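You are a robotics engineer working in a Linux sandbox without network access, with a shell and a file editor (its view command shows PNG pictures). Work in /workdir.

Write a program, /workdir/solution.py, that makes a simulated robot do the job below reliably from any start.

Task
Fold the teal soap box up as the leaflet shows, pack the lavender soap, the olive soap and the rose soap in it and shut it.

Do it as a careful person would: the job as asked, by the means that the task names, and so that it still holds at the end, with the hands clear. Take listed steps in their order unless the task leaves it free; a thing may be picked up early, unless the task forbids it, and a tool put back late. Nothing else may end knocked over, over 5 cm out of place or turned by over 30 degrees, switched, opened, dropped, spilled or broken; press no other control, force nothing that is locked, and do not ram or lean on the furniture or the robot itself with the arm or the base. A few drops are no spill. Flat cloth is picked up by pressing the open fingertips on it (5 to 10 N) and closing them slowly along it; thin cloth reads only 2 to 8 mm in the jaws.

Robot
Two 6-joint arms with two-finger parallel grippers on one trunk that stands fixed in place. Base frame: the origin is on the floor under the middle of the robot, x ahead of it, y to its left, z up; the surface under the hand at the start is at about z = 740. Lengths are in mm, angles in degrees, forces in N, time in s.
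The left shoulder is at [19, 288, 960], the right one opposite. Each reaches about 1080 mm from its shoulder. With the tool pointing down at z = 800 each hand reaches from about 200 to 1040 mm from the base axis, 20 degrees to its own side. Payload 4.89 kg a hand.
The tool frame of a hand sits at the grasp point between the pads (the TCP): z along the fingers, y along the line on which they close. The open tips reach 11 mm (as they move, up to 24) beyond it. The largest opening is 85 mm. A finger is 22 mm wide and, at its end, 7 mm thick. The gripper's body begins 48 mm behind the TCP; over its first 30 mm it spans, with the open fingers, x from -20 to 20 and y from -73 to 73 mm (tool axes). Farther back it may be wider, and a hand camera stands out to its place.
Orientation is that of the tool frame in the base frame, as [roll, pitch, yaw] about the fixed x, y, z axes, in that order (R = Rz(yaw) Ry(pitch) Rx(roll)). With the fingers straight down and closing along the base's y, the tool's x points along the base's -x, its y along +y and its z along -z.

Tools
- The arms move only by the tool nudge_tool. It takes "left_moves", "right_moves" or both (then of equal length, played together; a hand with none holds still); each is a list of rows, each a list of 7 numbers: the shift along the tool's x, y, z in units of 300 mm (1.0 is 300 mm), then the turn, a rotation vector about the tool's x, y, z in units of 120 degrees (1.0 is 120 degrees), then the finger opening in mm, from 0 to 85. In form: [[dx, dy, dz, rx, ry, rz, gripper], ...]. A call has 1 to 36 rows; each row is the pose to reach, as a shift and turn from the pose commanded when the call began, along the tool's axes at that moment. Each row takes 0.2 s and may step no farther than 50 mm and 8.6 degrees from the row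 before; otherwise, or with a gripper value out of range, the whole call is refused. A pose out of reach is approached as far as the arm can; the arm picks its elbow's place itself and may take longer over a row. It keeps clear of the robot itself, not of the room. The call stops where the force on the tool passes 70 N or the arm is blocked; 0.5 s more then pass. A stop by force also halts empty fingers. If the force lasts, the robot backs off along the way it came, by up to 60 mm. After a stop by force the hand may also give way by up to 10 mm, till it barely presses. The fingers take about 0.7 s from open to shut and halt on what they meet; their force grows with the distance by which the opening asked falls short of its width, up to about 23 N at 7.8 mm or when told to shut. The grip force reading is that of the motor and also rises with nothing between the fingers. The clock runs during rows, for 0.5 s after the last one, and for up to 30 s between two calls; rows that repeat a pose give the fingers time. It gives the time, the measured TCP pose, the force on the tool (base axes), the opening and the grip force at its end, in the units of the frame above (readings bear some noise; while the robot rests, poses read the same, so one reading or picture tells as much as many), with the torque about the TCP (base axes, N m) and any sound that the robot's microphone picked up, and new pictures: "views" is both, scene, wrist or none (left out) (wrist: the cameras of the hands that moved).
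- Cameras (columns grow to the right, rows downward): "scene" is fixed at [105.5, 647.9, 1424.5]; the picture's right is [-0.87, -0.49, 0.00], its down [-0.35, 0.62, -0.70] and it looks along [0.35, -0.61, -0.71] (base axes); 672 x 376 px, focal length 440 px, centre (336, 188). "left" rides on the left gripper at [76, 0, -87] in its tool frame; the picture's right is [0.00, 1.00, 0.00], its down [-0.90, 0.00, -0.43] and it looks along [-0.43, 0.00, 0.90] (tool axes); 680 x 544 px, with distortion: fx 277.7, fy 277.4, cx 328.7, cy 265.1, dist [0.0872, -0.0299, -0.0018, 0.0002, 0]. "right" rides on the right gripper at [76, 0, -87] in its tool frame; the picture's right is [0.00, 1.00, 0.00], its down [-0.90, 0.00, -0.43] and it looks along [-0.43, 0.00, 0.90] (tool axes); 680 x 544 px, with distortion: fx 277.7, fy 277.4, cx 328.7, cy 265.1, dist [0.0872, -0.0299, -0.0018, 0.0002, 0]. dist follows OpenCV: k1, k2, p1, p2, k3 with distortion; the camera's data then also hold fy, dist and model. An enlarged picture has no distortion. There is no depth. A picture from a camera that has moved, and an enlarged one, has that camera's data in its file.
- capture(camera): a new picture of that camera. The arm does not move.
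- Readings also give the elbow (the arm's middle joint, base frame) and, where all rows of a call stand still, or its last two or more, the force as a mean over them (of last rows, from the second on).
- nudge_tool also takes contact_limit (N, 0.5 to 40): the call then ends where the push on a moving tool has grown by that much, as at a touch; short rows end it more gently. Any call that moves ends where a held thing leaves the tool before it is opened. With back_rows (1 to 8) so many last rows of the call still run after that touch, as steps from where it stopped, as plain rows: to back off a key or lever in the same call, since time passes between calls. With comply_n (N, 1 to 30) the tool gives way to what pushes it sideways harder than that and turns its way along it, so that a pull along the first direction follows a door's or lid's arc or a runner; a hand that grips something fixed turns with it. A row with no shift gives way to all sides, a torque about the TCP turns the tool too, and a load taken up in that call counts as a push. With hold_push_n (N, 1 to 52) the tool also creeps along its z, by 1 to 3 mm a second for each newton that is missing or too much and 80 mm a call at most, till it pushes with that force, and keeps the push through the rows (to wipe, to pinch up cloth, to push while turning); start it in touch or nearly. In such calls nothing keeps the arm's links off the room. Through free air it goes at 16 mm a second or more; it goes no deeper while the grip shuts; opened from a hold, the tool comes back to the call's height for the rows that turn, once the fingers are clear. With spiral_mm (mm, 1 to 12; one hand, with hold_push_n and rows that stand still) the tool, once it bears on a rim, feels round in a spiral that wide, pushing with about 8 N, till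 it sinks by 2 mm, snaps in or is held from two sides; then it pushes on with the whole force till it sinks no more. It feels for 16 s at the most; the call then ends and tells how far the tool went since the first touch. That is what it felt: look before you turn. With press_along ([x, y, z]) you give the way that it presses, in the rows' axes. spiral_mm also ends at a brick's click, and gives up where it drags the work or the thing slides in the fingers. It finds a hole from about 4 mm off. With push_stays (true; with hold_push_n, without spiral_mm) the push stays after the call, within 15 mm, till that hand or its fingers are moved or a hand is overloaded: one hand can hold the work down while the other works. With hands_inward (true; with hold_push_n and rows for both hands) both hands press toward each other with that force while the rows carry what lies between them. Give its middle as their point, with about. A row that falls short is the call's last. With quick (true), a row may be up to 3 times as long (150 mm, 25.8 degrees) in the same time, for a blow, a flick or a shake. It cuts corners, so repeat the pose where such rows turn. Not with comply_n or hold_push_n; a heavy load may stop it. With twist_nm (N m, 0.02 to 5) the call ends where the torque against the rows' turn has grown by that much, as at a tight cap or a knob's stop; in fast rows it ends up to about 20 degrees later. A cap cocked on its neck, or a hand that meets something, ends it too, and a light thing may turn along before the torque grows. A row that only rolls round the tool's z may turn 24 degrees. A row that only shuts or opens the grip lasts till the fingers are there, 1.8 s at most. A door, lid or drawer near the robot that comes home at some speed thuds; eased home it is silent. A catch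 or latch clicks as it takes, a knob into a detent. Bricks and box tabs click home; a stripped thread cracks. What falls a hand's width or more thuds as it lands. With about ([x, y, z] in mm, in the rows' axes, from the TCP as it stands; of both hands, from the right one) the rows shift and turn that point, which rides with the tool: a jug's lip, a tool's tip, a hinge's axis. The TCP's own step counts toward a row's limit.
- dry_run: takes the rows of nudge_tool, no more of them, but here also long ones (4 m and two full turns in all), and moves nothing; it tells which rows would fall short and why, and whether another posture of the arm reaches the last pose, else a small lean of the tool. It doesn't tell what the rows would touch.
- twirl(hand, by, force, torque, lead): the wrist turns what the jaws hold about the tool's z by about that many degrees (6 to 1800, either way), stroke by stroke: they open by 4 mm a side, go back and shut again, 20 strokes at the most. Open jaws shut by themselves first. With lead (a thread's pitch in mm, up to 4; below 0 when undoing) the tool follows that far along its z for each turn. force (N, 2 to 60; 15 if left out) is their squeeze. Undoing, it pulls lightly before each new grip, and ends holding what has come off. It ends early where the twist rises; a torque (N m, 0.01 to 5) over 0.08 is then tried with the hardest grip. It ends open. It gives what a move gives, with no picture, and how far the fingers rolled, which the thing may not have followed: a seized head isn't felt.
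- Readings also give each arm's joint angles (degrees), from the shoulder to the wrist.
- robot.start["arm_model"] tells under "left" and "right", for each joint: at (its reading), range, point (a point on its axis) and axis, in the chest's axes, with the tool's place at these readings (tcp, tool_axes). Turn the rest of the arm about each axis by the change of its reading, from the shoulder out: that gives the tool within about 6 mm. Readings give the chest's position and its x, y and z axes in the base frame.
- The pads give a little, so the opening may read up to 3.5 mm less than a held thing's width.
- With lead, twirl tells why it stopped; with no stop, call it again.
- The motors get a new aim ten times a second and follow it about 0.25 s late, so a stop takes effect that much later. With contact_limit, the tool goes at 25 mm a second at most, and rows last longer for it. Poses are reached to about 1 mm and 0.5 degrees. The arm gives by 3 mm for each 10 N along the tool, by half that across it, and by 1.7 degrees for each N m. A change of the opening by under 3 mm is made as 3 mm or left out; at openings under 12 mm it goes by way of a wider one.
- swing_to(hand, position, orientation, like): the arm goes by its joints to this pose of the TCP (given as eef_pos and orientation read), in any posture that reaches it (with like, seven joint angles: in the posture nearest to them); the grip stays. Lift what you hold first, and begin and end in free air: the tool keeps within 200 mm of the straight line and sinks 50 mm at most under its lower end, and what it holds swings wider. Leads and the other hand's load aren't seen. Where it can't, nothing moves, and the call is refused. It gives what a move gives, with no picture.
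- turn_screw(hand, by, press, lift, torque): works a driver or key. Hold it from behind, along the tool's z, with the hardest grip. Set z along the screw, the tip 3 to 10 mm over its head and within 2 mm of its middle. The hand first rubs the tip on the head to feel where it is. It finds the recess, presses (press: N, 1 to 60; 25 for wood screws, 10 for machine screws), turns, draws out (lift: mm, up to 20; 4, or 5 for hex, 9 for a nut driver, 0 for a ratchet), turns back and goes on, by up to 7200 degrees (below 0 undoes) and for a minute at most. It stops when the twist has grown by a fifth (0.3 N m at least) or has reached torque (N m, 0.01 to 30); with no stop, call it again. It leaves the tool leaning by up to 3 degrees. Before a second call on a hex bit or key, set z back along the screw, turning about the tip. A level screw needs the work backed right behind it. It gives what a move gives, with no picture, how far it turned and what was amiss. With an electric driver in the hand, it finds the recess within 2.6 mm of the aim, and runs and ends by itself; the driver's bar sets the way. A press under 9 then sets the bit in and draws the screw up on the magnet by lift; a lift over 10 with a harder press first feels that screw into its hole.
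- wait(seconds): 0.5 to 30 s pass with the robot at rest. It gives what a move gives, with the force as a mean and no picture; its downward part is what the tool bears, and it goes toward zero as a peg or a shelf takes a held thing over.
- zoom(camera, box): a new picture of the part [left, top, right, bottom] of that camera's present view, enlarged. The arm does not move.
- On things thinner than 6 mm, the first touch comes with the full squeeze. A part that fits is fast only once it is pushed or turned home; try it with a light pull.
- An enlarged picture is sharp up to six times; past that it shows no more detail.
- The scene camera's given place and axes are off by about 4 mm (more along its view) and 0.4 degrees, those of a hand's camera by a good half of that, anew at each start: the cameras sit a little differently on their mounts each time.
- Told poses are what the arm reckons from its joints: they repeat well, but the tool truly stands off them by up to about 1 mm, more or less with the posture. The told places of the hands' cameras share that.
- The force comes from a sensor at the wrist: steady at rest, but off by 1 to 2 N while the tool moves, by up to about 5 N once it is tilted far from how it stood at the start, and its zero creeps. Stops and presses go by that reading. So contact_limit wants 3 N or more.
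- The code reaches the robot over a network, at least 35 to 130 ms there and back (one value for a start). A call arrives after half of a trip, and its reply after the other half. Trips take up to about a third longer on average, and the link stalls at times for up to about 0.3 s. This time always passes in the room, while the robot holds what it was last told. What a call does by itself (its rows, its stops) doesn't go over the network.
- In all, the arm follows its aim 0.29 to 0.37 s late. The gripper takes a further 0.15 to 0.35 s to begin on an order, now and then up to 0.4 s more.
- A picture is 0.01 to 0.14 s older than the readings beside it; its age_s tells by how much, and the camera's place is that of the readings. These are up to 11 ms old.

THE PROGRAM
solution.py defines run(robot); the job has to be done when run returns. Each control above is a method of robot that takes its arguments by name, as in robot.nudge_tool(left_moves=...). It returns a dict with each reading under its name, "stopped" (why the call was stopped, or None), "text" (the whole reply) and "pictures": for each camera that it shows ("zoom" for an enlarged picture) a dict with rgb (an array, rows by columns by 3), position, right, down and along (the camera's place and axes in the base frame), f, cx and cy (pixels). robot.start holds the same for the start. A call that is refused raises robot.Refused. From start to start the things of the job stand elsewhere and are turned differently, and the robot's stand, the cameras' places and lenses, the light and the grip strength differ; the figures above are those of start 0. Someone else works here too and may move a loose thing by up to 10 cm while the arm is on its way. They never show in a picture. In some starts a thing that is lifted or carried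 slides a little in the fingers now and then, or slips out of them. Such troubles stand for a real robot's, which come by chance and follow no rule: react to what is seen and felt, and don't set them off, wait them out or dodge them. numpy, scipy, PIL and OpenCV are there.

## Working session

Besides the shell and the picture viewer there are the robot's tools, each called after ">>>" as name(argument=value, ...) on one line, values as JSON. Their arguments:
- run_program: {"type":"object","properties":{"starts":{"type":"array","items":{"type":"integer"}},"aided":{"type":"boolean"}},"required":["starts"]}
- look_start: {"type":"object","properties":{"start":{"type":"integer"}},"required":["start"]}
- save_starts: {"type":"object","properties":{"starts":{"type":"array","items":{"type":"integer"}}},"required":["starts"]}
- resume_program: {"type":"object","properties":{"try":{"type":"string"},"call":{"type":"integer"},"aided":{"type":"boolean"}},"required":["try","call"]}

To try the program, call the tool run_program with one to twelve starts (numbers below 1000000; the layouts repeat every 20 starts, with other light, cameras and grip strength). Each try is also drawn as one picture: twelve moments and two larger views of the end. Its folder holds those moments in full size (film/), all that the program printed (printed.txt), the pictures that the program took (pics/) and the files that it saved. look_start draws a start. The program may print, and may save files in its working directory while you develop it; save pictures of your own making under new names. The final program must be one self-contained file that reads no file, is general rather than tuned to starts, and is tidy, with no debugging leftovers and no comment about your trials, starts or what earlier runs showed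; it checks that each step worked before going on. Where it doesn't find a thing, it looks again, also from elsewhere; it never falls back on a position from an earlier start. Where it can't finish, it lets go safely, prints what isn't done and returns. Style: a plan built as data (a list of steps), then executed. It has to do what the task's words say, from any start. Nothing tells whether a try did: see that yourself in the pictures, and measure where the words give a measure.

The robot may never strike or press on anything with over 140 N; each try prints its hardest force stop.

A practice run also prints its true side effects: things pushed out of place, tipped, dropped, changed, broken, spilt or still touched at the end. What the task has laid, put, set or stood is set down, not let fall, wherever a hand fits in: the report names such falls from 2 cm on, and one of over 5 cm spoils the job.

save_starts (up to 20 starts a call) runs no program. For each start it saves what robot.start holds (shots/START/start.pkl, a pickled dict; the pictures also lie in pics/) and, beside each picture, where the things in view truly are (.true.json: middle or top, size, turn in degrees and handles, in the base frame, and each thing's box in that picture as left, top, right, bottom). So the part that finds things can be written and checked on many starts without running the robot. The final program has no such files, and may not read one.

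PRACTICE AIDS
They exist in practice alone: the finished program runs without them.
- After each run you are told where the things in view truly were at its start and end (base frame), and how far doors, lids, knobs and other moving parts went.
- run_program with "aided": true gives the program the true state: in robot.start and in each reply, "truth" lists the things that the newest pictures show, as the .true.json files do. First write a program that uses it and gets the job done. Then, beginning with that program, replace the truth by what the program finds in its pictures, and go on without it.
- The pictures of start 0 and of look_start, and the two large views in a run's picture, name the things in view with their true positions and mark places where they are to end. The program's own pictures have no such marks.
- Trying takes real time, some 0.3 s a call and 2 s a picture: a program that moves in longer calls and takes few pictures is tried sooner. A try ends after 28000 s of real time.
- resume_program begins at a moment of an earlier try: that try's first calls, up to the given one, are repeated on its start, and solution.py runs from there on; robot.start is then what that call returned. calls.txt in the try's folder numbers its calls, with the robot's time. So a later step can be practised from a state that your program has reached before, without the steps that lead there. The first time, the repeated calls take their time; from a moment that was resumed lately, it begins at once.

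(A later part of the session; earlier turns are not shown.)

```bash
cd /workdir && wc -l src/*.py dev/*.py
```

```text
  155 src/a_head.py
  235 src/b_vision.py
  146 src/c_rig.py
  127 src/d_room.py
  413 src/e_steps.py
  225 src/f_pack.py
   76 src/g_plan.py
    1 dev/_state.py
    1 dev/all.py
   15 dev/cam.py
   39 dev/e1.py
   20 dev/e2.py
    3 dev/e3.py
    5 dev/ed.py
   85 dev/harness.py
   34 dev/lay.py
   85 dev/lib0.py
    4 dev/off.py
   62 dev/ops.py
   50 dev/ops2.py
   55 dev/ops3.py
   26 dev/ops4.py
   12 dev/ov.py
    8 dev/res.py
   12 dev/t1.py
   28 dev/t2.py
   23 dev/t3.py
   12 dev/t4.py
 1957 total
```

```bash
cd /workdir && cat src/a_head.py src/b_vision.py
```

```text
"""Fold the teal soap box, pack the three soaps in it and shut it.

Lengths are in mm, angles in degrees, forces in N.  Heights count from the table.  The box frame
has its origin in the middle of the box's base, X along the long walls (away from the robot) and
Y toward the lid (to the robot's left).
"""
import re
from collections import namedtuple
from itertools import product

import cv2
import numpy as np
from scipy.ndimage import map_coordinates, maximum_filter1d
from scipy.optimize import least_squares, minimize
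from scipy.spatial.transform import Rotation

TABLE = 740.0
UP = np.array([0.0, 0.0, 1.0])
HANDS = ("left", "right")
OTHER = {"left": "right", "right": "left"}
OWN_SIDE = {"left": 1, "right": -1}
ENDS = {"near": -1, "far": 1}
SOAP_SIZE = np.array([68.0, 44.0, 19.0])

# Colours are (log red/green, log blue/green), counted from those of the table top.
COLOURS = {"table": (0.0, -0.01), "white": (-0.10, 0.17), "teal": (-0.70, 0.20),
           "lavender": (0.05, 0.50), "olive": (-0.21, -0.23), "rose": (0.13, 0.27)}
SOAPS = ("lavender", "olive", "rose")


class Trouble(Exception):
    """A step did not go as planned."""


def turn(axis, degrees):
    return Rotation.from_rotvec(np.multiply(axis, degrees), degrees=True).as_matrix()


def polar(degrees):
    return np.array([np.cos(np.radians(degrees)), np.sin(np.radians(degrees))])


def placed(points, pose):
    """Points (X, Y) of a thing that lies at pose (x, y, yaw), in the base frame."""
    return np.asarray(points, float) @ turn(UP, pose[2])[:2, :2].T + pose[:2]


def grid(xs, ys):
    return np.stack(np.meshgrid(xs, ys, indexing="ij"), -1).astype(float)


# ---------------------------------------------------------------- the blank

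HALF_CARD = 1.4
Panel = namedtuple("Panel", "parent hinge out outline")


def strip(y0, y1, half0, half1):
    return [(-half0, y0), (half0, y0), (half1, y1), (-half1, y1)]


def blank_panels():
    """Each panel with its parent, a point on its crease, the way out from it and its outline."""
    panels = {
        "base": (None, (0, 0), (0, 0), strip(-71.5, 71.5, 101.5, 101.5)),
        "front wall": ("base", (0, -71.5), (0, -1), strip(-71.5, -116.6, 101.5, 101.5)),
        "wall top": ("front wall", (0, -116.6), (0, -1), strip(-116.6, -123.2, 98.7, 98.7)),
        "inner wall": ("wall top", (0, -123.2), (0, -1), strip(-123.2, -167.3, 98.0, 95.3)),
        "back wall": ("base", (0, 71.5), (0, 1), strip(71.5, 116.7, 101.5, 101.5)),
        "lid": ("back wall", (0, 116.7), (0, 1), strip(116.7, 249.7, 97.2, 97.2)),
        "flap": ("lid", (0, 249.7), (0, 1), strip(249.7, 286.5, 91.8, 80.3)),
    }
    pairs = {
        "side": ("base", (101.5, 0), (1, 0),
                 [(101.5, -68.2), (146.5, -68.2), (146.5, 68.2), (101.5, 68.2)]),
        "front ear": ("side", (0, -68.2), (0, -1),
                      [(144.5, -68.2), (144.5, -108), (134.8, -127.5), (106.2, -127.5), (106.2, -68.2)]),
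        "back ear": ("side", (0, 68.2), (0, 1),
                     [(144.5, 68.2), (144.5, 100), (134.8, 119.8), (106.2, 119.8), (106.2, 68.2)]),
        "wing": ("lid", (97.2, 0), (1, 0),
                 [(97.2, 123), (106, 126.5), (118.2, 137.7), (133.8, 164), (133.8, 229.3), (97.2, 243.3)]),
    }
    for end, sign in ENDS.items():
        for name, (parent, *shape) in pairs.items():
            parent = f"{end} side" if parent == "side" else parent
            panels[f"{end} {name}"] = (parent, *(np.multiply(part, (sign, 1)) for part in shape))
    return {name: Panel(parent, *(np.array(part, float) for part in shape))
            for name, (parent, *shape) in panels.items()}


PANELS = blank_panels()
Rim = namedtuple("Rim", "panel point out creased")


def panel_edges(panel):
    """Start, end and outward normal of each edge of a panel."""
    middle = panel.outline.mean(0)
    for a, b in zip(panel.outline, np.roll(panel.outline, -1, 0)):
        out = np.array([b[1] - a[1], a[0] - b[0]]) / np.linalg.norm(b - a)
        yield a, b, out * np.sign(out @ (a - middle))


def rim_points(spacing=4.0):
    """Points along the edges of all panels, in the flat blank."""
    rows = []
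    for index, (name, panel) in enumerate(PANELS.items()):
        creases = [p for n, p in PANELS.items() if p.parent and name in (n, p.parent)]
        for a, b, out in panel_edges(panel):
            creased = any(abs((a - p.hinge) @ p.out) + abs((b - p.hinge) @ p.out) < 0.1 for p in creases)
            count = max(1, int(np.linalg.norm(b - a) / spacing))
            for share in (np.arange(count) + 1) / (count + 1):
                rows.append((index, (*(a + share * (b - a)), 0.0), (*out, 0.0), creased))
    return Rim(*(np.array(column) for column in zip(*rows)))


RIM = rim_points()


def panel_frames(pose, angles):
    """Rotations and shifts that take each panel from the flat blank to where it is."""
    frames = {}
    for name, panel in PANELS.items():
        if panel.parent is None:
            frames[name] = turn(UP, pose[2]), np.array([pose[0], pose[1], HALF_CARD])
            continue
        axes, shift = frames[panel.parent]
        hinge = np.array([*panel.hinge, 0.0])
        folded = axes @ turn((panel.out[1], -panel.out[0], 0), angles[name]) if angles[name] else axes
        frames[name] = folded, shift + (axes - folded) @ hinge
    return tuple(np.array(column) for column in zip(*frames.values()))


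def crease_range(name, step):
    """Angles at which a crease may be found: ears can bend backward, walls stop at the sides."""
    return np.arange(-34.5 if name.endswith("ear") else 0.5, 92 if name in ("front wall", "back wall") else 125, step)


def panel_corners(pose, angles):
    return [panel.outline @ axes[:, :2].T + shift
            for panel, axes, shift in zip(PANELS.values(), *panel_frames(pose, angles))]


def card_along(eye, points, frames):
    """Where the ray from the eye through each point first meets card: 1 is at the point."""
    nearest = np.full(len(points), np.inf)
    for panel, axes, shift in zip(PANELS.values(), *frames):
        start, rays = (eye - shift) @ axes, (points - eye) @ axes
        share = -start[2] / np.where(np.abs(rays[:, 2]) < 1e-9, 1e-9, rays[:, 2])
        spots = start[:2] + share[:, None] * rays[:, :2]
        inside = share > 0
        for a, _, out in panel_edges(panel):
            inside &= (spots - a) @ out < 0.3
        nearest = np.where(inside, np.minimum(nearest, share), nearest)
    return nearest


# ---------------------------------------------------------------- pictures

CLEAR_ROWS = 300
TEAL_EDGE = -0.33


class View:
    """A hand camera's picture.  mounts holds the shift and turn by which each camera is off."""

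    def __init__(self, picture, hand, mounts):
        self.hand, self.mounts, self.lens = hand, mounts, picture
        self.told_axes = np.array([picture["right"], picture["down"], picture["along"]], float)
        self.told_eye = np.array(picture["position"], float) - TABLE * UP
        rgb = picture["rgb"].astype(np.float32)
        colour = np.log((rgb[..., [0, 2]] + 12) / (rgb[..., [1]] + 12))
        red, blue = colour[..., 0], colour[..., 1]
        woody = (red > -0.02) & (red < 0.32) & (blue > -0.5) & (blue < -0.14) & (rgb[..., 1] > 80)
        if woody.sum() < 500:
            raise Trouble("the table is not in view")
        self.colour = colour - np.median(colour[woody], 0).astype(np.float32)
        self.red = self.colour[..., 0].copy()
        self.dark = (rgb.max(2) < 75) & (self.red > TEAL_EDGE)
        gripper = cv2.morphologyEx(self.dark.astype(np.uint8), cv2.MORPH_OPEN, np.ones((9, 9)))
        self.clear = cv2.dilate(gripper, np.ones((13, 13))) == 0
        self.clear[CLEAR_ROWS:] = False

    def camera(self):
        mount = self.mounts[self.hand]
        return self.told_eye + mount[:3] @ self.told_axes, turn(mount[3:], 1) @ self.told_axes

    def project(self, points):
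        """Pixels of points; those outside the lens's field get a place off the picture."""
        eye, axes = self.camera()
        seen = (points - eye) @ axes.T
        x, y = (seen[..., i] / np.maximum(seen[..., 2], 1e-3) for i in (0, 1))
        k1, k2, p1, p2, k3 = self.lens["dist"]
        r2 = x * x + y * y
        bulge = 1 + r2 * (k1 + r2 * (k2 + r2 * k3))
        u = x * bulge + 2 * p1 * x * y + p2 * (r2 + 2 * x * x)
        v = y * bulge + p1 * (r2 + 2 * y * y) + 2 * p2 * x * y
        pixels = np.stack([self.lens["cx"] + self.lens["f"] * u, self.lens["cy"] + self.lens["fy"] * v], -1)
        return np.where((r2 < 2.2)[..., None], pixels, -50.0)

    @staticmethod
    def read(layer, pixels, order=0):
        return map_coordinates(layer, [pixels[..., 1], pixels[..., 0]], order=order)

    def kinds(self):
        """For each pixel the index of the nearest of COLOURS, or -1 where it is too dark to tell."""
        colour = cv2.GaussianBlur(self.colour, (0, 0), 0.8)
        distances = [((colour - np.float32(known)) ** 2).sum(2) for known in COLOURS.values()]
        return np.where(self.dark, -1, np.argmin(distances, 0))

    def rim_in_sight(self, frames):
        """The rim points at which this picture should change from teal to something else."""
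        eye = self.camera()[0]
        axes, shifts = (part[RIM.panel] for part in frames)
        middles = np.einsum("nij,nj->ni", axes, RIM.point) + shifts
        outs = np.einsum("nij,nj->ni", axes, RIM.out)
        faces = HALF_CARD * np.sign(((eye - middles) * axes[:, :, 2]).sum(1))
        points = middles + faces[:, None] * axes[:, :, 2]
        pixels = self.project(points)
        along = self.project(points + np.cross(axes[:, :, 2], outs)) - pixels
        normals = along[:, ::-1] * (1, -1) / (np.linalg.norm(along, axis=1, keepdims=True) + 1e-9)
        width = ((self.project(points + outs) - pixels) * normals).sum(1)
        rays = (eye - points) / np.linalg.norm(eye - points, axis=1, keepdims=True)
        cut_shows = ~RIM.creased & ((rays * outs).sum(1) > 0.5)
        against_room = np.isinf(card_along(eye, middles + 5.5 * outs, frames))
        wanted = ((cut_shows | against_room) & (card_along(eye, points, frames) > 0.99)
                  & self.read(self.clear, pixels) & (np.abs(width) > 0.1))
        index = np.flatnonzero(wanted)
        return index, faces[index], pixels[index], (normals * np.sign(width)[:, None])[index]

    def teal_within(self, frames):
        """The teal pixels less the other ones inside the outline of the box."""
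        points = np.einsum("nij,nj->ni", frames[0][RIM.panel], RIM.point) + frames[1][RIM.panel]
        pixels, inside = self.project(points), np.zeros(self.red.shape, np.uint8)
        for index in range(len(PANELS)):
            outline = pixels[(RIM.panel == index) & (pixels[:, 0] != -50)]
            if len(outline) > 2:
                cv2.fillPoly(inside, [np.int32(np.round(outline))], 1)
        colours = self.red[(inside > 0) & self.clear]
        return np.count_nonzero(colours < TEAL_EDGE) - np.count_nonzero(colours > TEAL_EDGE / 3)

    def edges_near(self, pixels, normals, span):
        """How far along each normal teal ends; NaN where it does not within span pixels."""
        offsets = np.arange(-span, span + 0.1, 0.5)
        probes = pixels[:, None] + offsets[None, :, None] * normals[:, None]
        level = self.read(self.red, probes, order=1) - TEAL_EDGE
        ends = (level[:, :-1] < 0) & (level[:, 1:] >= 0) & self.read(self.clear, probes[:, 1:])
        places = offsets[:-1] + 0.5 * level[:, :-1] / np.minimum(level[:, :-1] - level[:, 1:], -1e-6)
        best = np.argmin(np.where(ends, np.abs(places), np.inf), 1)
        return np.where(ends.any(1), places[np.arange(len(best)), best], np.nan)


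class Box:
    """Where the box is believed to lie and how far each of its creases is folded."""

    def __init__(self, pose=(0, 0, 0), angles=None):
        self.pose = np.array(pose, float)
        self.angles = angles or {name: 0.0 for name in PANELS if name != "base"}

    def become(self, other):
        self.pose, self.angles = other.pose, other.angles

    def frames(self):
        return panel_frames(self.pose, self.angles)

    def matches(self, views, span=2.5):
        """For each rim point in sight, whether the pictures bear it out."""
        frames = self.frames()
        return np.concatenate([np.isfinite(view.edges_near(*view.rim_in_sight(frames)[2:], span)) for view in views])

    def agreement(self, views):
        found = self.matches(views)
        return found.sum() / max(len(found), 40)

    def evidence(self, views, span):
        """Edges that are found and card that looks teal count for the present shape, others against."""
        found, frames = self.matches(views, span), self.frames()
        return 1.5 * found.sum() - 0.5 * len(found) + sum(view.teal_within(frames) for view in views) / 25

    def fit(self, views, spans=(8, 4, 2.5), leeway=1.5, loose=(), mounts=None):
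        """Fit the pose, the folded creases and, if given, the cameras' mounts to the pictures."""
        creases = [name for name, angle in self.angles.items() if angle]
        hands = list(mounts or ())
        first = np.concatenate([self.pose, [self.angles[name] for name in creases], np.zeros(6 * len(hands))])
        spread = np.concatenate([[leeway, leeway, leeway / 3], [4 if name in loose else 1 for name in creases],
                                 ([2.5] * 3 + [0.25] * 3) * len(hands)])

        def adopt(values):
            self.pose = values[:3].copy()
            self.angles.update(zip(creases, values[3:]))
            for hand, mount in zip(hands, values[3 + len(creases):].reshape(-1, 6)):
                mounts[hand] = mount.copy()

        def misfit(values):
            adopt(values)
            axes, shifts = self.frames()
            errors = [(values - first) / spread]
            for view, panel, local, seen, normals in sightings:
                points = np.einsum("nij,nj->ni", axes[panel], local) + shifts[panel]
                error = ((view.project(points) - seen) * normals).sum(1)
                errors.append(error / np.sqrt(1 + np.abs(error) * 6 / span))
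            return np.concatenate(errors)

        values = first
        for span in spans:
            sightings = []
            for view in views:
                index, faces, pixels, normals = view.rim_in_sight(self.frames())
                offsets = view.edges_near(pixels, normals, span)
                found = np.isfinite(offsets)
                local = RIM.point[index] + faces[:, None] * UP
                seen = pixels + offsets[:, None] * normals
                sightings.append((view, RIM.panel[index][found], local[found], seen[found], normals[found]))
            values = least_squares(misfit, values, max_nfev=8, x_scale=np.minimum(spread, 3)).x
            adopt(values)

    def varied(self, pose=None, angles=()):
        return Box(self.pose if pose is None else pose, {**self.angles, **dict(angles)})

    def measured(self, views, *names):
        """The box with these creases measured anywhere in their range."""
        box = self
        if len(names) > 1:
            shapes = product(*(crease_range(name, 15) for name in names))
            box = max((self.varied(angles=zip(names, shape)) for shape in shapes), key=lambda b: b.evidence(views, 5))
        for name in names:
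            trials = [box.varied(angles={name: angle}) for angle in crease_range(name, 2.5)]
            scores = np.array([trial.evidence(views, 3.5) for trial in trials])
            peaks = sorted(np.flatnonzero(scores == maximum_filter1d(scores, 7)), key=lambda peak: -scores[peak])[:3]
            for peak in peaks:
                trials[peak].fit(views, spans=(5, 2.5), loose=names)
            box = max((trials[peak] for peak in peaks), key=lambda b: b.evidence(views, 2))
        return box


# ---------------------------------------------------------------- the table from above

CELL = 4.0
MAP_X, MAP_Y = np.arange(100, 1000, CELL), np.arange(-700, 800, CELL)


def kind_maps(views, height=0.0):
    """For each picture, the kind of colour seen at each cell of the table; -2 where unseen."""
    cells = grid(MAP_X, MAP_Y)
    points = np.dstack([cells, np.full(cells.shape[:2], height)])
    maps = []
    for view in views:
        pixels = view.project(points)
        maps.append(np.where(view.read(view.clear, pixels), view.read(view.kinds(), pixels), -2))
    return np.array(maps)


def is_kind(kinds, *names):
    return np.isin(kinds, [list(COLOURS).index(name) for name in names])


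def to_cells(points):
    return (np.asarray(points)[..., :2] - (MAP_X[0], MAP_Y[0])) / CELL


def paint(shape, polygons):
    """A map of the cells inside any of the polygons, which are given in cells."""
    mask = np.zeros(shape, np.uint8)
    for polygon in polygons:
        cv2.fillConvexPoly(mask, np.int32(np.round(polygon[:, ::-1] * 8)), 1, shift=3)
    return mask


def search_box(box, views):
    """Look over the whole table for a box of that shape."""
    maps = kind_maps(views)
    teal, seen = is_kind(maps, "teal").sum(0), (maps > -2).sum(0)
    votes = np.where(seen > 0, 2 * teal / np.maximum(seen, 1) - 1, 0).astype(np.float32)
    radius = int(320 / CELL)
    padded = np.pad(votes, radius)
    matches = []
    for yaw in np.arange(-90, 90, 3.0):
        corners = [part[:, :2] / CELL + radius for part in panel_corners((0, 0, yaw), box.angles)]
        shape = paint((2 * radius + 1,) * 2, corners).astype(np.float32)
        _, score, _, (column, row) = cv2.minMaxLoc(cv2.matchTemplate(padded, shape, cv2.TM_CCORR))
        matches.append((score, (MAP_X[row], MAP_Y[column], yaw)))

    def misfit(pose):
        return -sum(view.teal_within(panel_frames(pose, box.angles)) for view in views)

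    fits = [minimize(misfit, guess, method="Nelder-Mead", options={
        "initial_simplex": guess + np.vstack([np.zeros(3), np.diag([25, 25, 8])]), "xatol": 1, "fatol": 50})
        for guess in (np.array(max(matches)[1]), box.pose)]
    found = box.varied(min(fits, key=lambda fit: fit.fun).x)
    found.fit(views, spans=(12, 8, 4, 2.5), leeway=50)
    return found
```

```bash
cd /workdir && cat src/c_rig.py src/d_room.py
```

```text
# ---------------------------------------------------------------- the hands

Way = namedtuple("Way", "tip axes opening", defaults=(None, None, None))
BASE_FRAME = np.zeros(3)
ROWS_PER_CALL = 24


def fingers_down(spin=0.0, lean=0.0):
    """Tool axes.  At spin 0 the fingers close along Y; lean tips the hand's body toward +Y."""
    return turn((-1, 0, 0), lean) @ turn(UP, spin) @ np.diag([-1.0, 1.0, -1.0])


def crosswise(hand, lean=0.0):
    """Fingers close along X; the camera, and the body by lean, go away from the other hand."""
    return fingers_down(-90 * OWN_SIDE[hand], lean * OWN_SIDE[hand])


def tip_length(opening):
    """How far the fingertips reach beyond the TCP."""
    return 24.3 - 57.15 + np.sqrt(57.15 ** 2 - (opening / 2 - 5.5) ** 2)


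class Rig:
    """Moves the fingertips along ways that are given in the frame of a thing on the table."""

    def __init__(self, robot):
        self.robot, self.reply = robot, robot.start
        self.frame = BASE_FRAME
        self.aim = {hand: self.measured(hand) for hand in HANDS}
        self.opening = {hand: float(np.clip(self.gap(hand), 0, 85)) for hand in HANDS}
        self.mounts = {hand: np.zeros(6) for hand in HANDS}
        self.clicks = 0

    def call(self, control, **arguments):
        self.reply = getattr(self.robot, control)(**arguments)
        self.clicks += sum(line.count("click") for line in self.reply["text"].splitlines() if "heard" in line)

    def measured(self, hand):
        axes = Rotation.from_euler("xyz", self.reply[f"{hand}_orientation"], degrees=True).as_matrix()
        return np.array(self.reply[f"{hand}_eef_pos"], float), axes

    def frame_in_base(self):
        return np.array([self.frame[0], self.frame[1], TABLE]), turn(UP, self.frame[2])

    def tip(self, hand):
        (origin, spin), (tcp, axes) = self.frame_in_base(), self.measured(hand)
        return (tcp + axes[:, 2] * tip_length(self.opening[hand]) - origin) @ spin

    def axes(self, hand):
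        return self.frame_in_base()[1].T @ self.aim[hand][1]

    def force(self, hand):
        force = self.reply.get(f"{hand}_mean force") or self.reply[f"{hand}_contact_force"]
        return np.array(force) @ self.frame_in_base()[1]

    def gap(self, hand):
        return self.reply[f"{hand}_gripper_width"]

    def view(self, hand):
        return View(self.robot.capture(camera=hand)["pictures"][hand], hand, self.mounts)

    def wait(self, seconds):
        self.call("wait", seconds=seconds)

    def key_poses(self, hand, ways):
        origin, spin = self.frame_in_base()
        (tcp, axes), opening = self.aim[hand], self.opening[hand]
        poses = [(tcp, axes, opening)]
        for way in ways:
            axes = axes if way.axes is None else spin @ way.axes
            opening = opening if way.opening is None else way.opening
            if way.tip is not None:
                tcp = origin + spin @ np.array(way.tip, float) - axes[:, 2] * tip_length(opening)
            poses.append((tcp, axes, opening))
        return poses

    def rows(self, ways, step):
        """The poses of each hand, row by row, such that the hands pass their ways together."""
        keys = {hand: self.key_poses(hand, ways[hand]) for hand in ways}
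        rows = {hand: [] for hand in ways}
        for leg in range(max(len(way) for way in ways.values())):
            ends = {hand: (poses + poses[-1:] * (leg + 1))[leg:leg + 2] for hand, poses in keys.items()}
            swings = {hand: Rotation.from_matrix(a[1].T @ b[1]).as_rotvec(degrees=True)
                      for hand, (a, b) in ends.items()}
            count = int(np.ceil(max(1, *(np.linalg.norm(swing) / 6 for swing in swings.values()),
                                    *(np.linalg.norm(b[0] - a[0]) / step for a, b in ends.values()))))
            for hand, (a, b) in ends.items():
                rows[hand] += [(a[0] + share * (b[0] - a[0]), a[1] @ turn(swings[hand], share), b[2])
                               for share in np.arange(1, count + 1) / count]
        return rows

    def play(self, rows, **options):
        """Send one call's rows.  Gives the reason why it ended early, if it did."""
        moves = {}
        for hand, poses in rows.items():
            here, facing = self.aim[hand]
            moves[f"{hand}_moves"] = [
                [*((tcp - here) @ facing / 300).tolist(),
                 *(Rotation.from_matrix(facing.T @ axes).as_rotvec(degrees=True) / 120).tolist(), float(opening)]
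                for tcp, axes, opening in poses]
        self.call("nudge_tool", **moves, **options)
        stop = self.reply["stopped"] or ("out of reach" if "out of reach" in self.reply["text"] else None)
        for hand, poses in rows.items():
            tcp, axes, self.opening[hand] = poses[-1]
            self.aim[hand] = self.measured(hand) if stop or "hold_push_n" in options else (tcp, axes)
        return stop

    def move_both(self, ways, step=25.0, rest=0, may_stop=False, **options):
        """Pass the ways, at most step mm a row, then rest some rows.  Tells whether a stop came."""
        rows = {hand: poses + poses[-1:] * rest for hand, poses in self.rows(ways, step).items()}
        while any(rows.values()):
            played = ROWS_PER_CALL
            stop = self.play({hand: poses[:played] for hand, poses in rows.items()}, **options)
            if stop and may_stop:
                return True
            if stop:
                # Card that gives way between the fingers is reported like a thing that is lost.
                gave_way = re.search(r"row (\d+).*held thing left", stop)
                if not gave_way:
                    raise Trouble(f"a move ended early ({stop})")
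                played = max(1, int(gave_way.group(1)))
            rows = {hand: poses[played:] for hand, poses in rows.items()}
        return False

    def move(self, hand, *ways, **options):
        return self.move_both({hand: ways}, **options)

    def feel(self, hand, *ways, limit=4.0, step=2.0):
        """Move gently until something is touched.  Tells whether it was."""
        return self.move(hand, *ways, step=step, may_stop=True, contact_limit=limit)

    def press(self, hand, force, *ways, stays=True, **options):
        """Press straight down; the push stays while the other hand works."""
        along = (-UP @ self.axes(hand)).tolist()
        self.move(hand, *(ways or [Way()]), hold_push_n=force, push_stays=stays, press_along=along,
                  **{"rest": 8, **options})

    def lift(self, hand, height):
        """Rise straight up, then take the aim from the reading, as a push leaves it too deep."""
        x, y, z = self.tip(hand)
        self.move(hand, Way((x, y, max(height, z + 20))), rest=2)
        (tcp, axes), (aim, facing) = self.measured(hand), self.aim[hand]
        askew = np.degrees(Rotation.from_matrix(axes.T @ facing).magnitude())
        self.aim[hand] = (tcp if np.linalg.norm(tcp - aim) > 1.2 else aim, axes if askew > 0.7 else facing)


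# ---------------------------------------------------------------- soaps, and room to work

def soap_outline(pose, spacing=6.0):
    half = SOAP_SIZE[:2] / 2
    corners = half * [(-1, -1), (1, -1), (1, 1), (-1, 1), (-1, -1)]
    sides = [np.linspace(a, b, int(np.linalg.norm(b - a) / spacing)) for a, b in zip(corners, corners[1:])]
    return placed(np.vstack(sides), pose)


def spot_soap(name, views):
    """The pose of a soap that lies flat, from the picture that shows it best; None if none does."""
    ways = polar(np.arange(0, 360, 15.0))
    corners = (SOAP_SIZE[:2] / 2 - 4) * [(-1, -1), (1, -1), (1, 1), (-1, 1)]
    found = []
    for view in views:
        eye = view.camera()[0]
        mask = is_kind(view.kinds(), name) & view.clear
        mask = cv2.morphologyEx(mask.astype(np.uint8), cv2.MORPH_OPEN, np.ones((3, 3)))
        cells = grid(MAP_X, MAP_Y)
        seen = view.read(mask, view.project(np.dstack([cells, np.full(cells.shape[:2], 15.0)])))
        heaps = cv2.blur(seen.astype(np.float32), (17, 17))
        if heaps.max() < 0.15:
            continue
        middle = cells[np.unravel_index(np.argmax(cv2.GaussianBlur(heaps, (0, 0), 3)), heaps.shape)]
        near = middle + grid(*[np.arange(-60, 60, 0.7)] * 2).reshape(-1, 2)
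        points = near[view.read(mask, view.project(np.c_[near, np.full(len(near), 15.0)])) > 0]
        extents = np.percentile(points @ ways, 99.7, axis=0)

        def misfit(values):
            top = placed(corners, values[:3])
            foot = top + (eye[:2] - top) * 11 / (eye[2] - 4)
            return (np.vstack([top, foot]) @ ways).max(0) + 3 + values[3] - extents

        x, y = np.linalg.eigh(np.cov(points.T))[1][:, 1]
        fit = least_squares(misfit, [*points.mean(0), np.degrees(np.arctan2(y, x)), 0])
        error = np.sqrt(np.mean(fit.fun ** 2)) + abs(fit.x[3]) / 2
        if error < 3.0:
            found.append((error + np.linalg.norm(eye - (*middle, 0)) / 150, fit.x[:3]))
    return min(found, key=lambda entry: entry[0])[1] if found else None


def box_rim(box, pose):
    """The box's rim points with the box at that pose."""
    axes, shifts = (part[RIM.panel] for part in panel_frames(pose, box.angles))
    return np.einsum("nij,nj->ni", axes, RIM.point) + shifts


# What each stage of the work needs round the box.  hands: places with the room wanted there from
# tall things and from soaps.  feet: places where a finger stands on the table.  wrists: places
# over which a wrist comes nearest to the robot.
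Needs = namedtuple("Needs", "hands feet wrists")
TRAY_NEEDS = Needs(
    hands=np.array([(160, 10, 54, 34), (-160, 10, 54, 34), (145, 104, 50, 30), (-145, 104, 50, 30),
                    (145, -104, 50, 30), (-145, -104, 50, 30), (0, -190, 70, 40), (0, -280, 75, 0)]),
    feet=np.array([(-171, 10)]), wrists=np.array([(-169, 10), (-145, 143), (-145, -143), (0, -337)]))
LID_NEEDS = Needs(
    hands=np.array([(150, 200, 50, 34), (-150, 200, 50, 34), (0, 300, 75, 40), (0, 400, 80, 0),
                    (0, -200, 75, 0), (60, 0, 65, 0)]),
    feet=np.array([(-158, 200)]), wrists=np.array([(-156, 200), (-97, 355), (0, 308), (0, 520)]))
PEDESTALS = np.array([(60, 420), (60, -420)])
PEDESTAL_RADIUS = 274
LEAN_REACH = 4.9    # mm by which a wrist moves out for each degree that the hand leans


class Room:
    """The table's near edge, and how far each place on the table is from anything tall."""

    def __init__(self, views, box, soaps):
        maps = kind_maps(views)
        seen = (maps > -2).sum(0)
        bare = (2 * is_kind(maps, "table").sum(0) >= seen) & (seen > 0)
        known = [to_cells(part) for part in panel_corners(box.pose, box.angles)]
        known = cv2.dilate(paint(bare.shape, known), np.ones((5, 5)))
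        for pose in soaps.values():
            known |= cv2.dilate(paint(bare.shape, [to_cells(soap_outline(pose))]), np.ones((11, 11)))
        free = cv2.medianBlur((bare | (known > 0)).astype(np.uint8), 3)
        abreast = np.abs(MAP_Y - box.pose[1]) < 350
        self.edge = MAP_X[np.argmax(free[:, abreast].mean(1) > 0.6)]
        free[MAP_X < self.edge + 20] = 1
        self.distances = cv2.distanceTransform(free, cv2.DIST_L2, 5) * CELL - CELL / 2

    def from_tall(self, points):
        return map_coordinates(self.distances, np.moveaxis(to_cells(points), -1, 0), order=1)

    @staticmethod
    def from_soaps(points, soaps):
        distances = np.full(np.shape(points)[:-1], 500.0)
        for pose in soaps:
            beyond = np.abs((points - pose[:2]) @ turn(UP, pose[2])[:2, :2]) - SOAP_SIZE[:2] / 2
            distances = np.minimum(distances, np.linalg.norm(np.maximum(beyond, 0), axis=-1))
        return distances

    @staticmethod
    def from_pedestals(points):
        return np.linalg.norm(points[..., None, :] - PEDESTALS, axis=-1).min(-1) - PEDESTAL_RADIUS

    def shortfall(self, needs, places, yaw, soaps, margin=0.0):
        """By how many mm the hands would be cramped with the box at each of these places."""
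        hands, feet, wrists = (places[..., None, :] + placed(part[:, :2], (0, 0, yaw)) for part in needs)
        wants = [needs.hands[:, 2] - self.from_tall(hands), needs.hands[:, 3] - self.from_soaps(hands, soaps),
                 self.edge - feet[..., 0], -self.from_pedestals(wrists)]
        return np.maximum(np.concatenate(wants, -1).max(-1) + margin, 0)

    def can_slide(self, rim, start, goal, soaps):
        def gap(share):
            points = placed(rim, start + share * (goal - start))
            return min(self.from_tall(points).min(), self.from_soaps(points, soaps).min())

        return gap(1) > 12 and all(gap(share) > min(gap(0) - 2 + 16 * share, 12) for share in np.arange(1, 16) / 16)

    def best_place(self, box, stages, soaps):
        """The best pose for these stages, the first above all, that the box can be slid to in one go."""
        places = grid(np.arange(340, 700, 4.0), np.arange(-120, 380, 8.0)).reshape(-1, 2)
        yaws = np.arange(-33, 34, 3.0)
        costs = np.array([
            sum(self.shortfall(needs, places, yaw, soaps, margin=12) * weight for needs, weight in zip(stages, (1, 0.2)))
            + 0.02 * np.maximum(places[:, 1] - 120, 0) + 0.2 * max(abs(yaw) - 9, 0)
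            + 0.02 * np.linalg.norm(places - box.pose[:2], axis=1) + 0.03 * abs(yaw - box.pose[2]) for yaw in yaws])
        rim = box_rim(box, (0, 0, 0))[::4, :2]
        for index in np.argsort(costs, axis=None)[:40000:2]:
            row, column = np.unravel_index(index, costs.shape)
            goal = np.array([*places[column], yaws[row]])
            if self.can_slide(rim, box.pose, goal, soaps):
                return goal
        return box.pose
```

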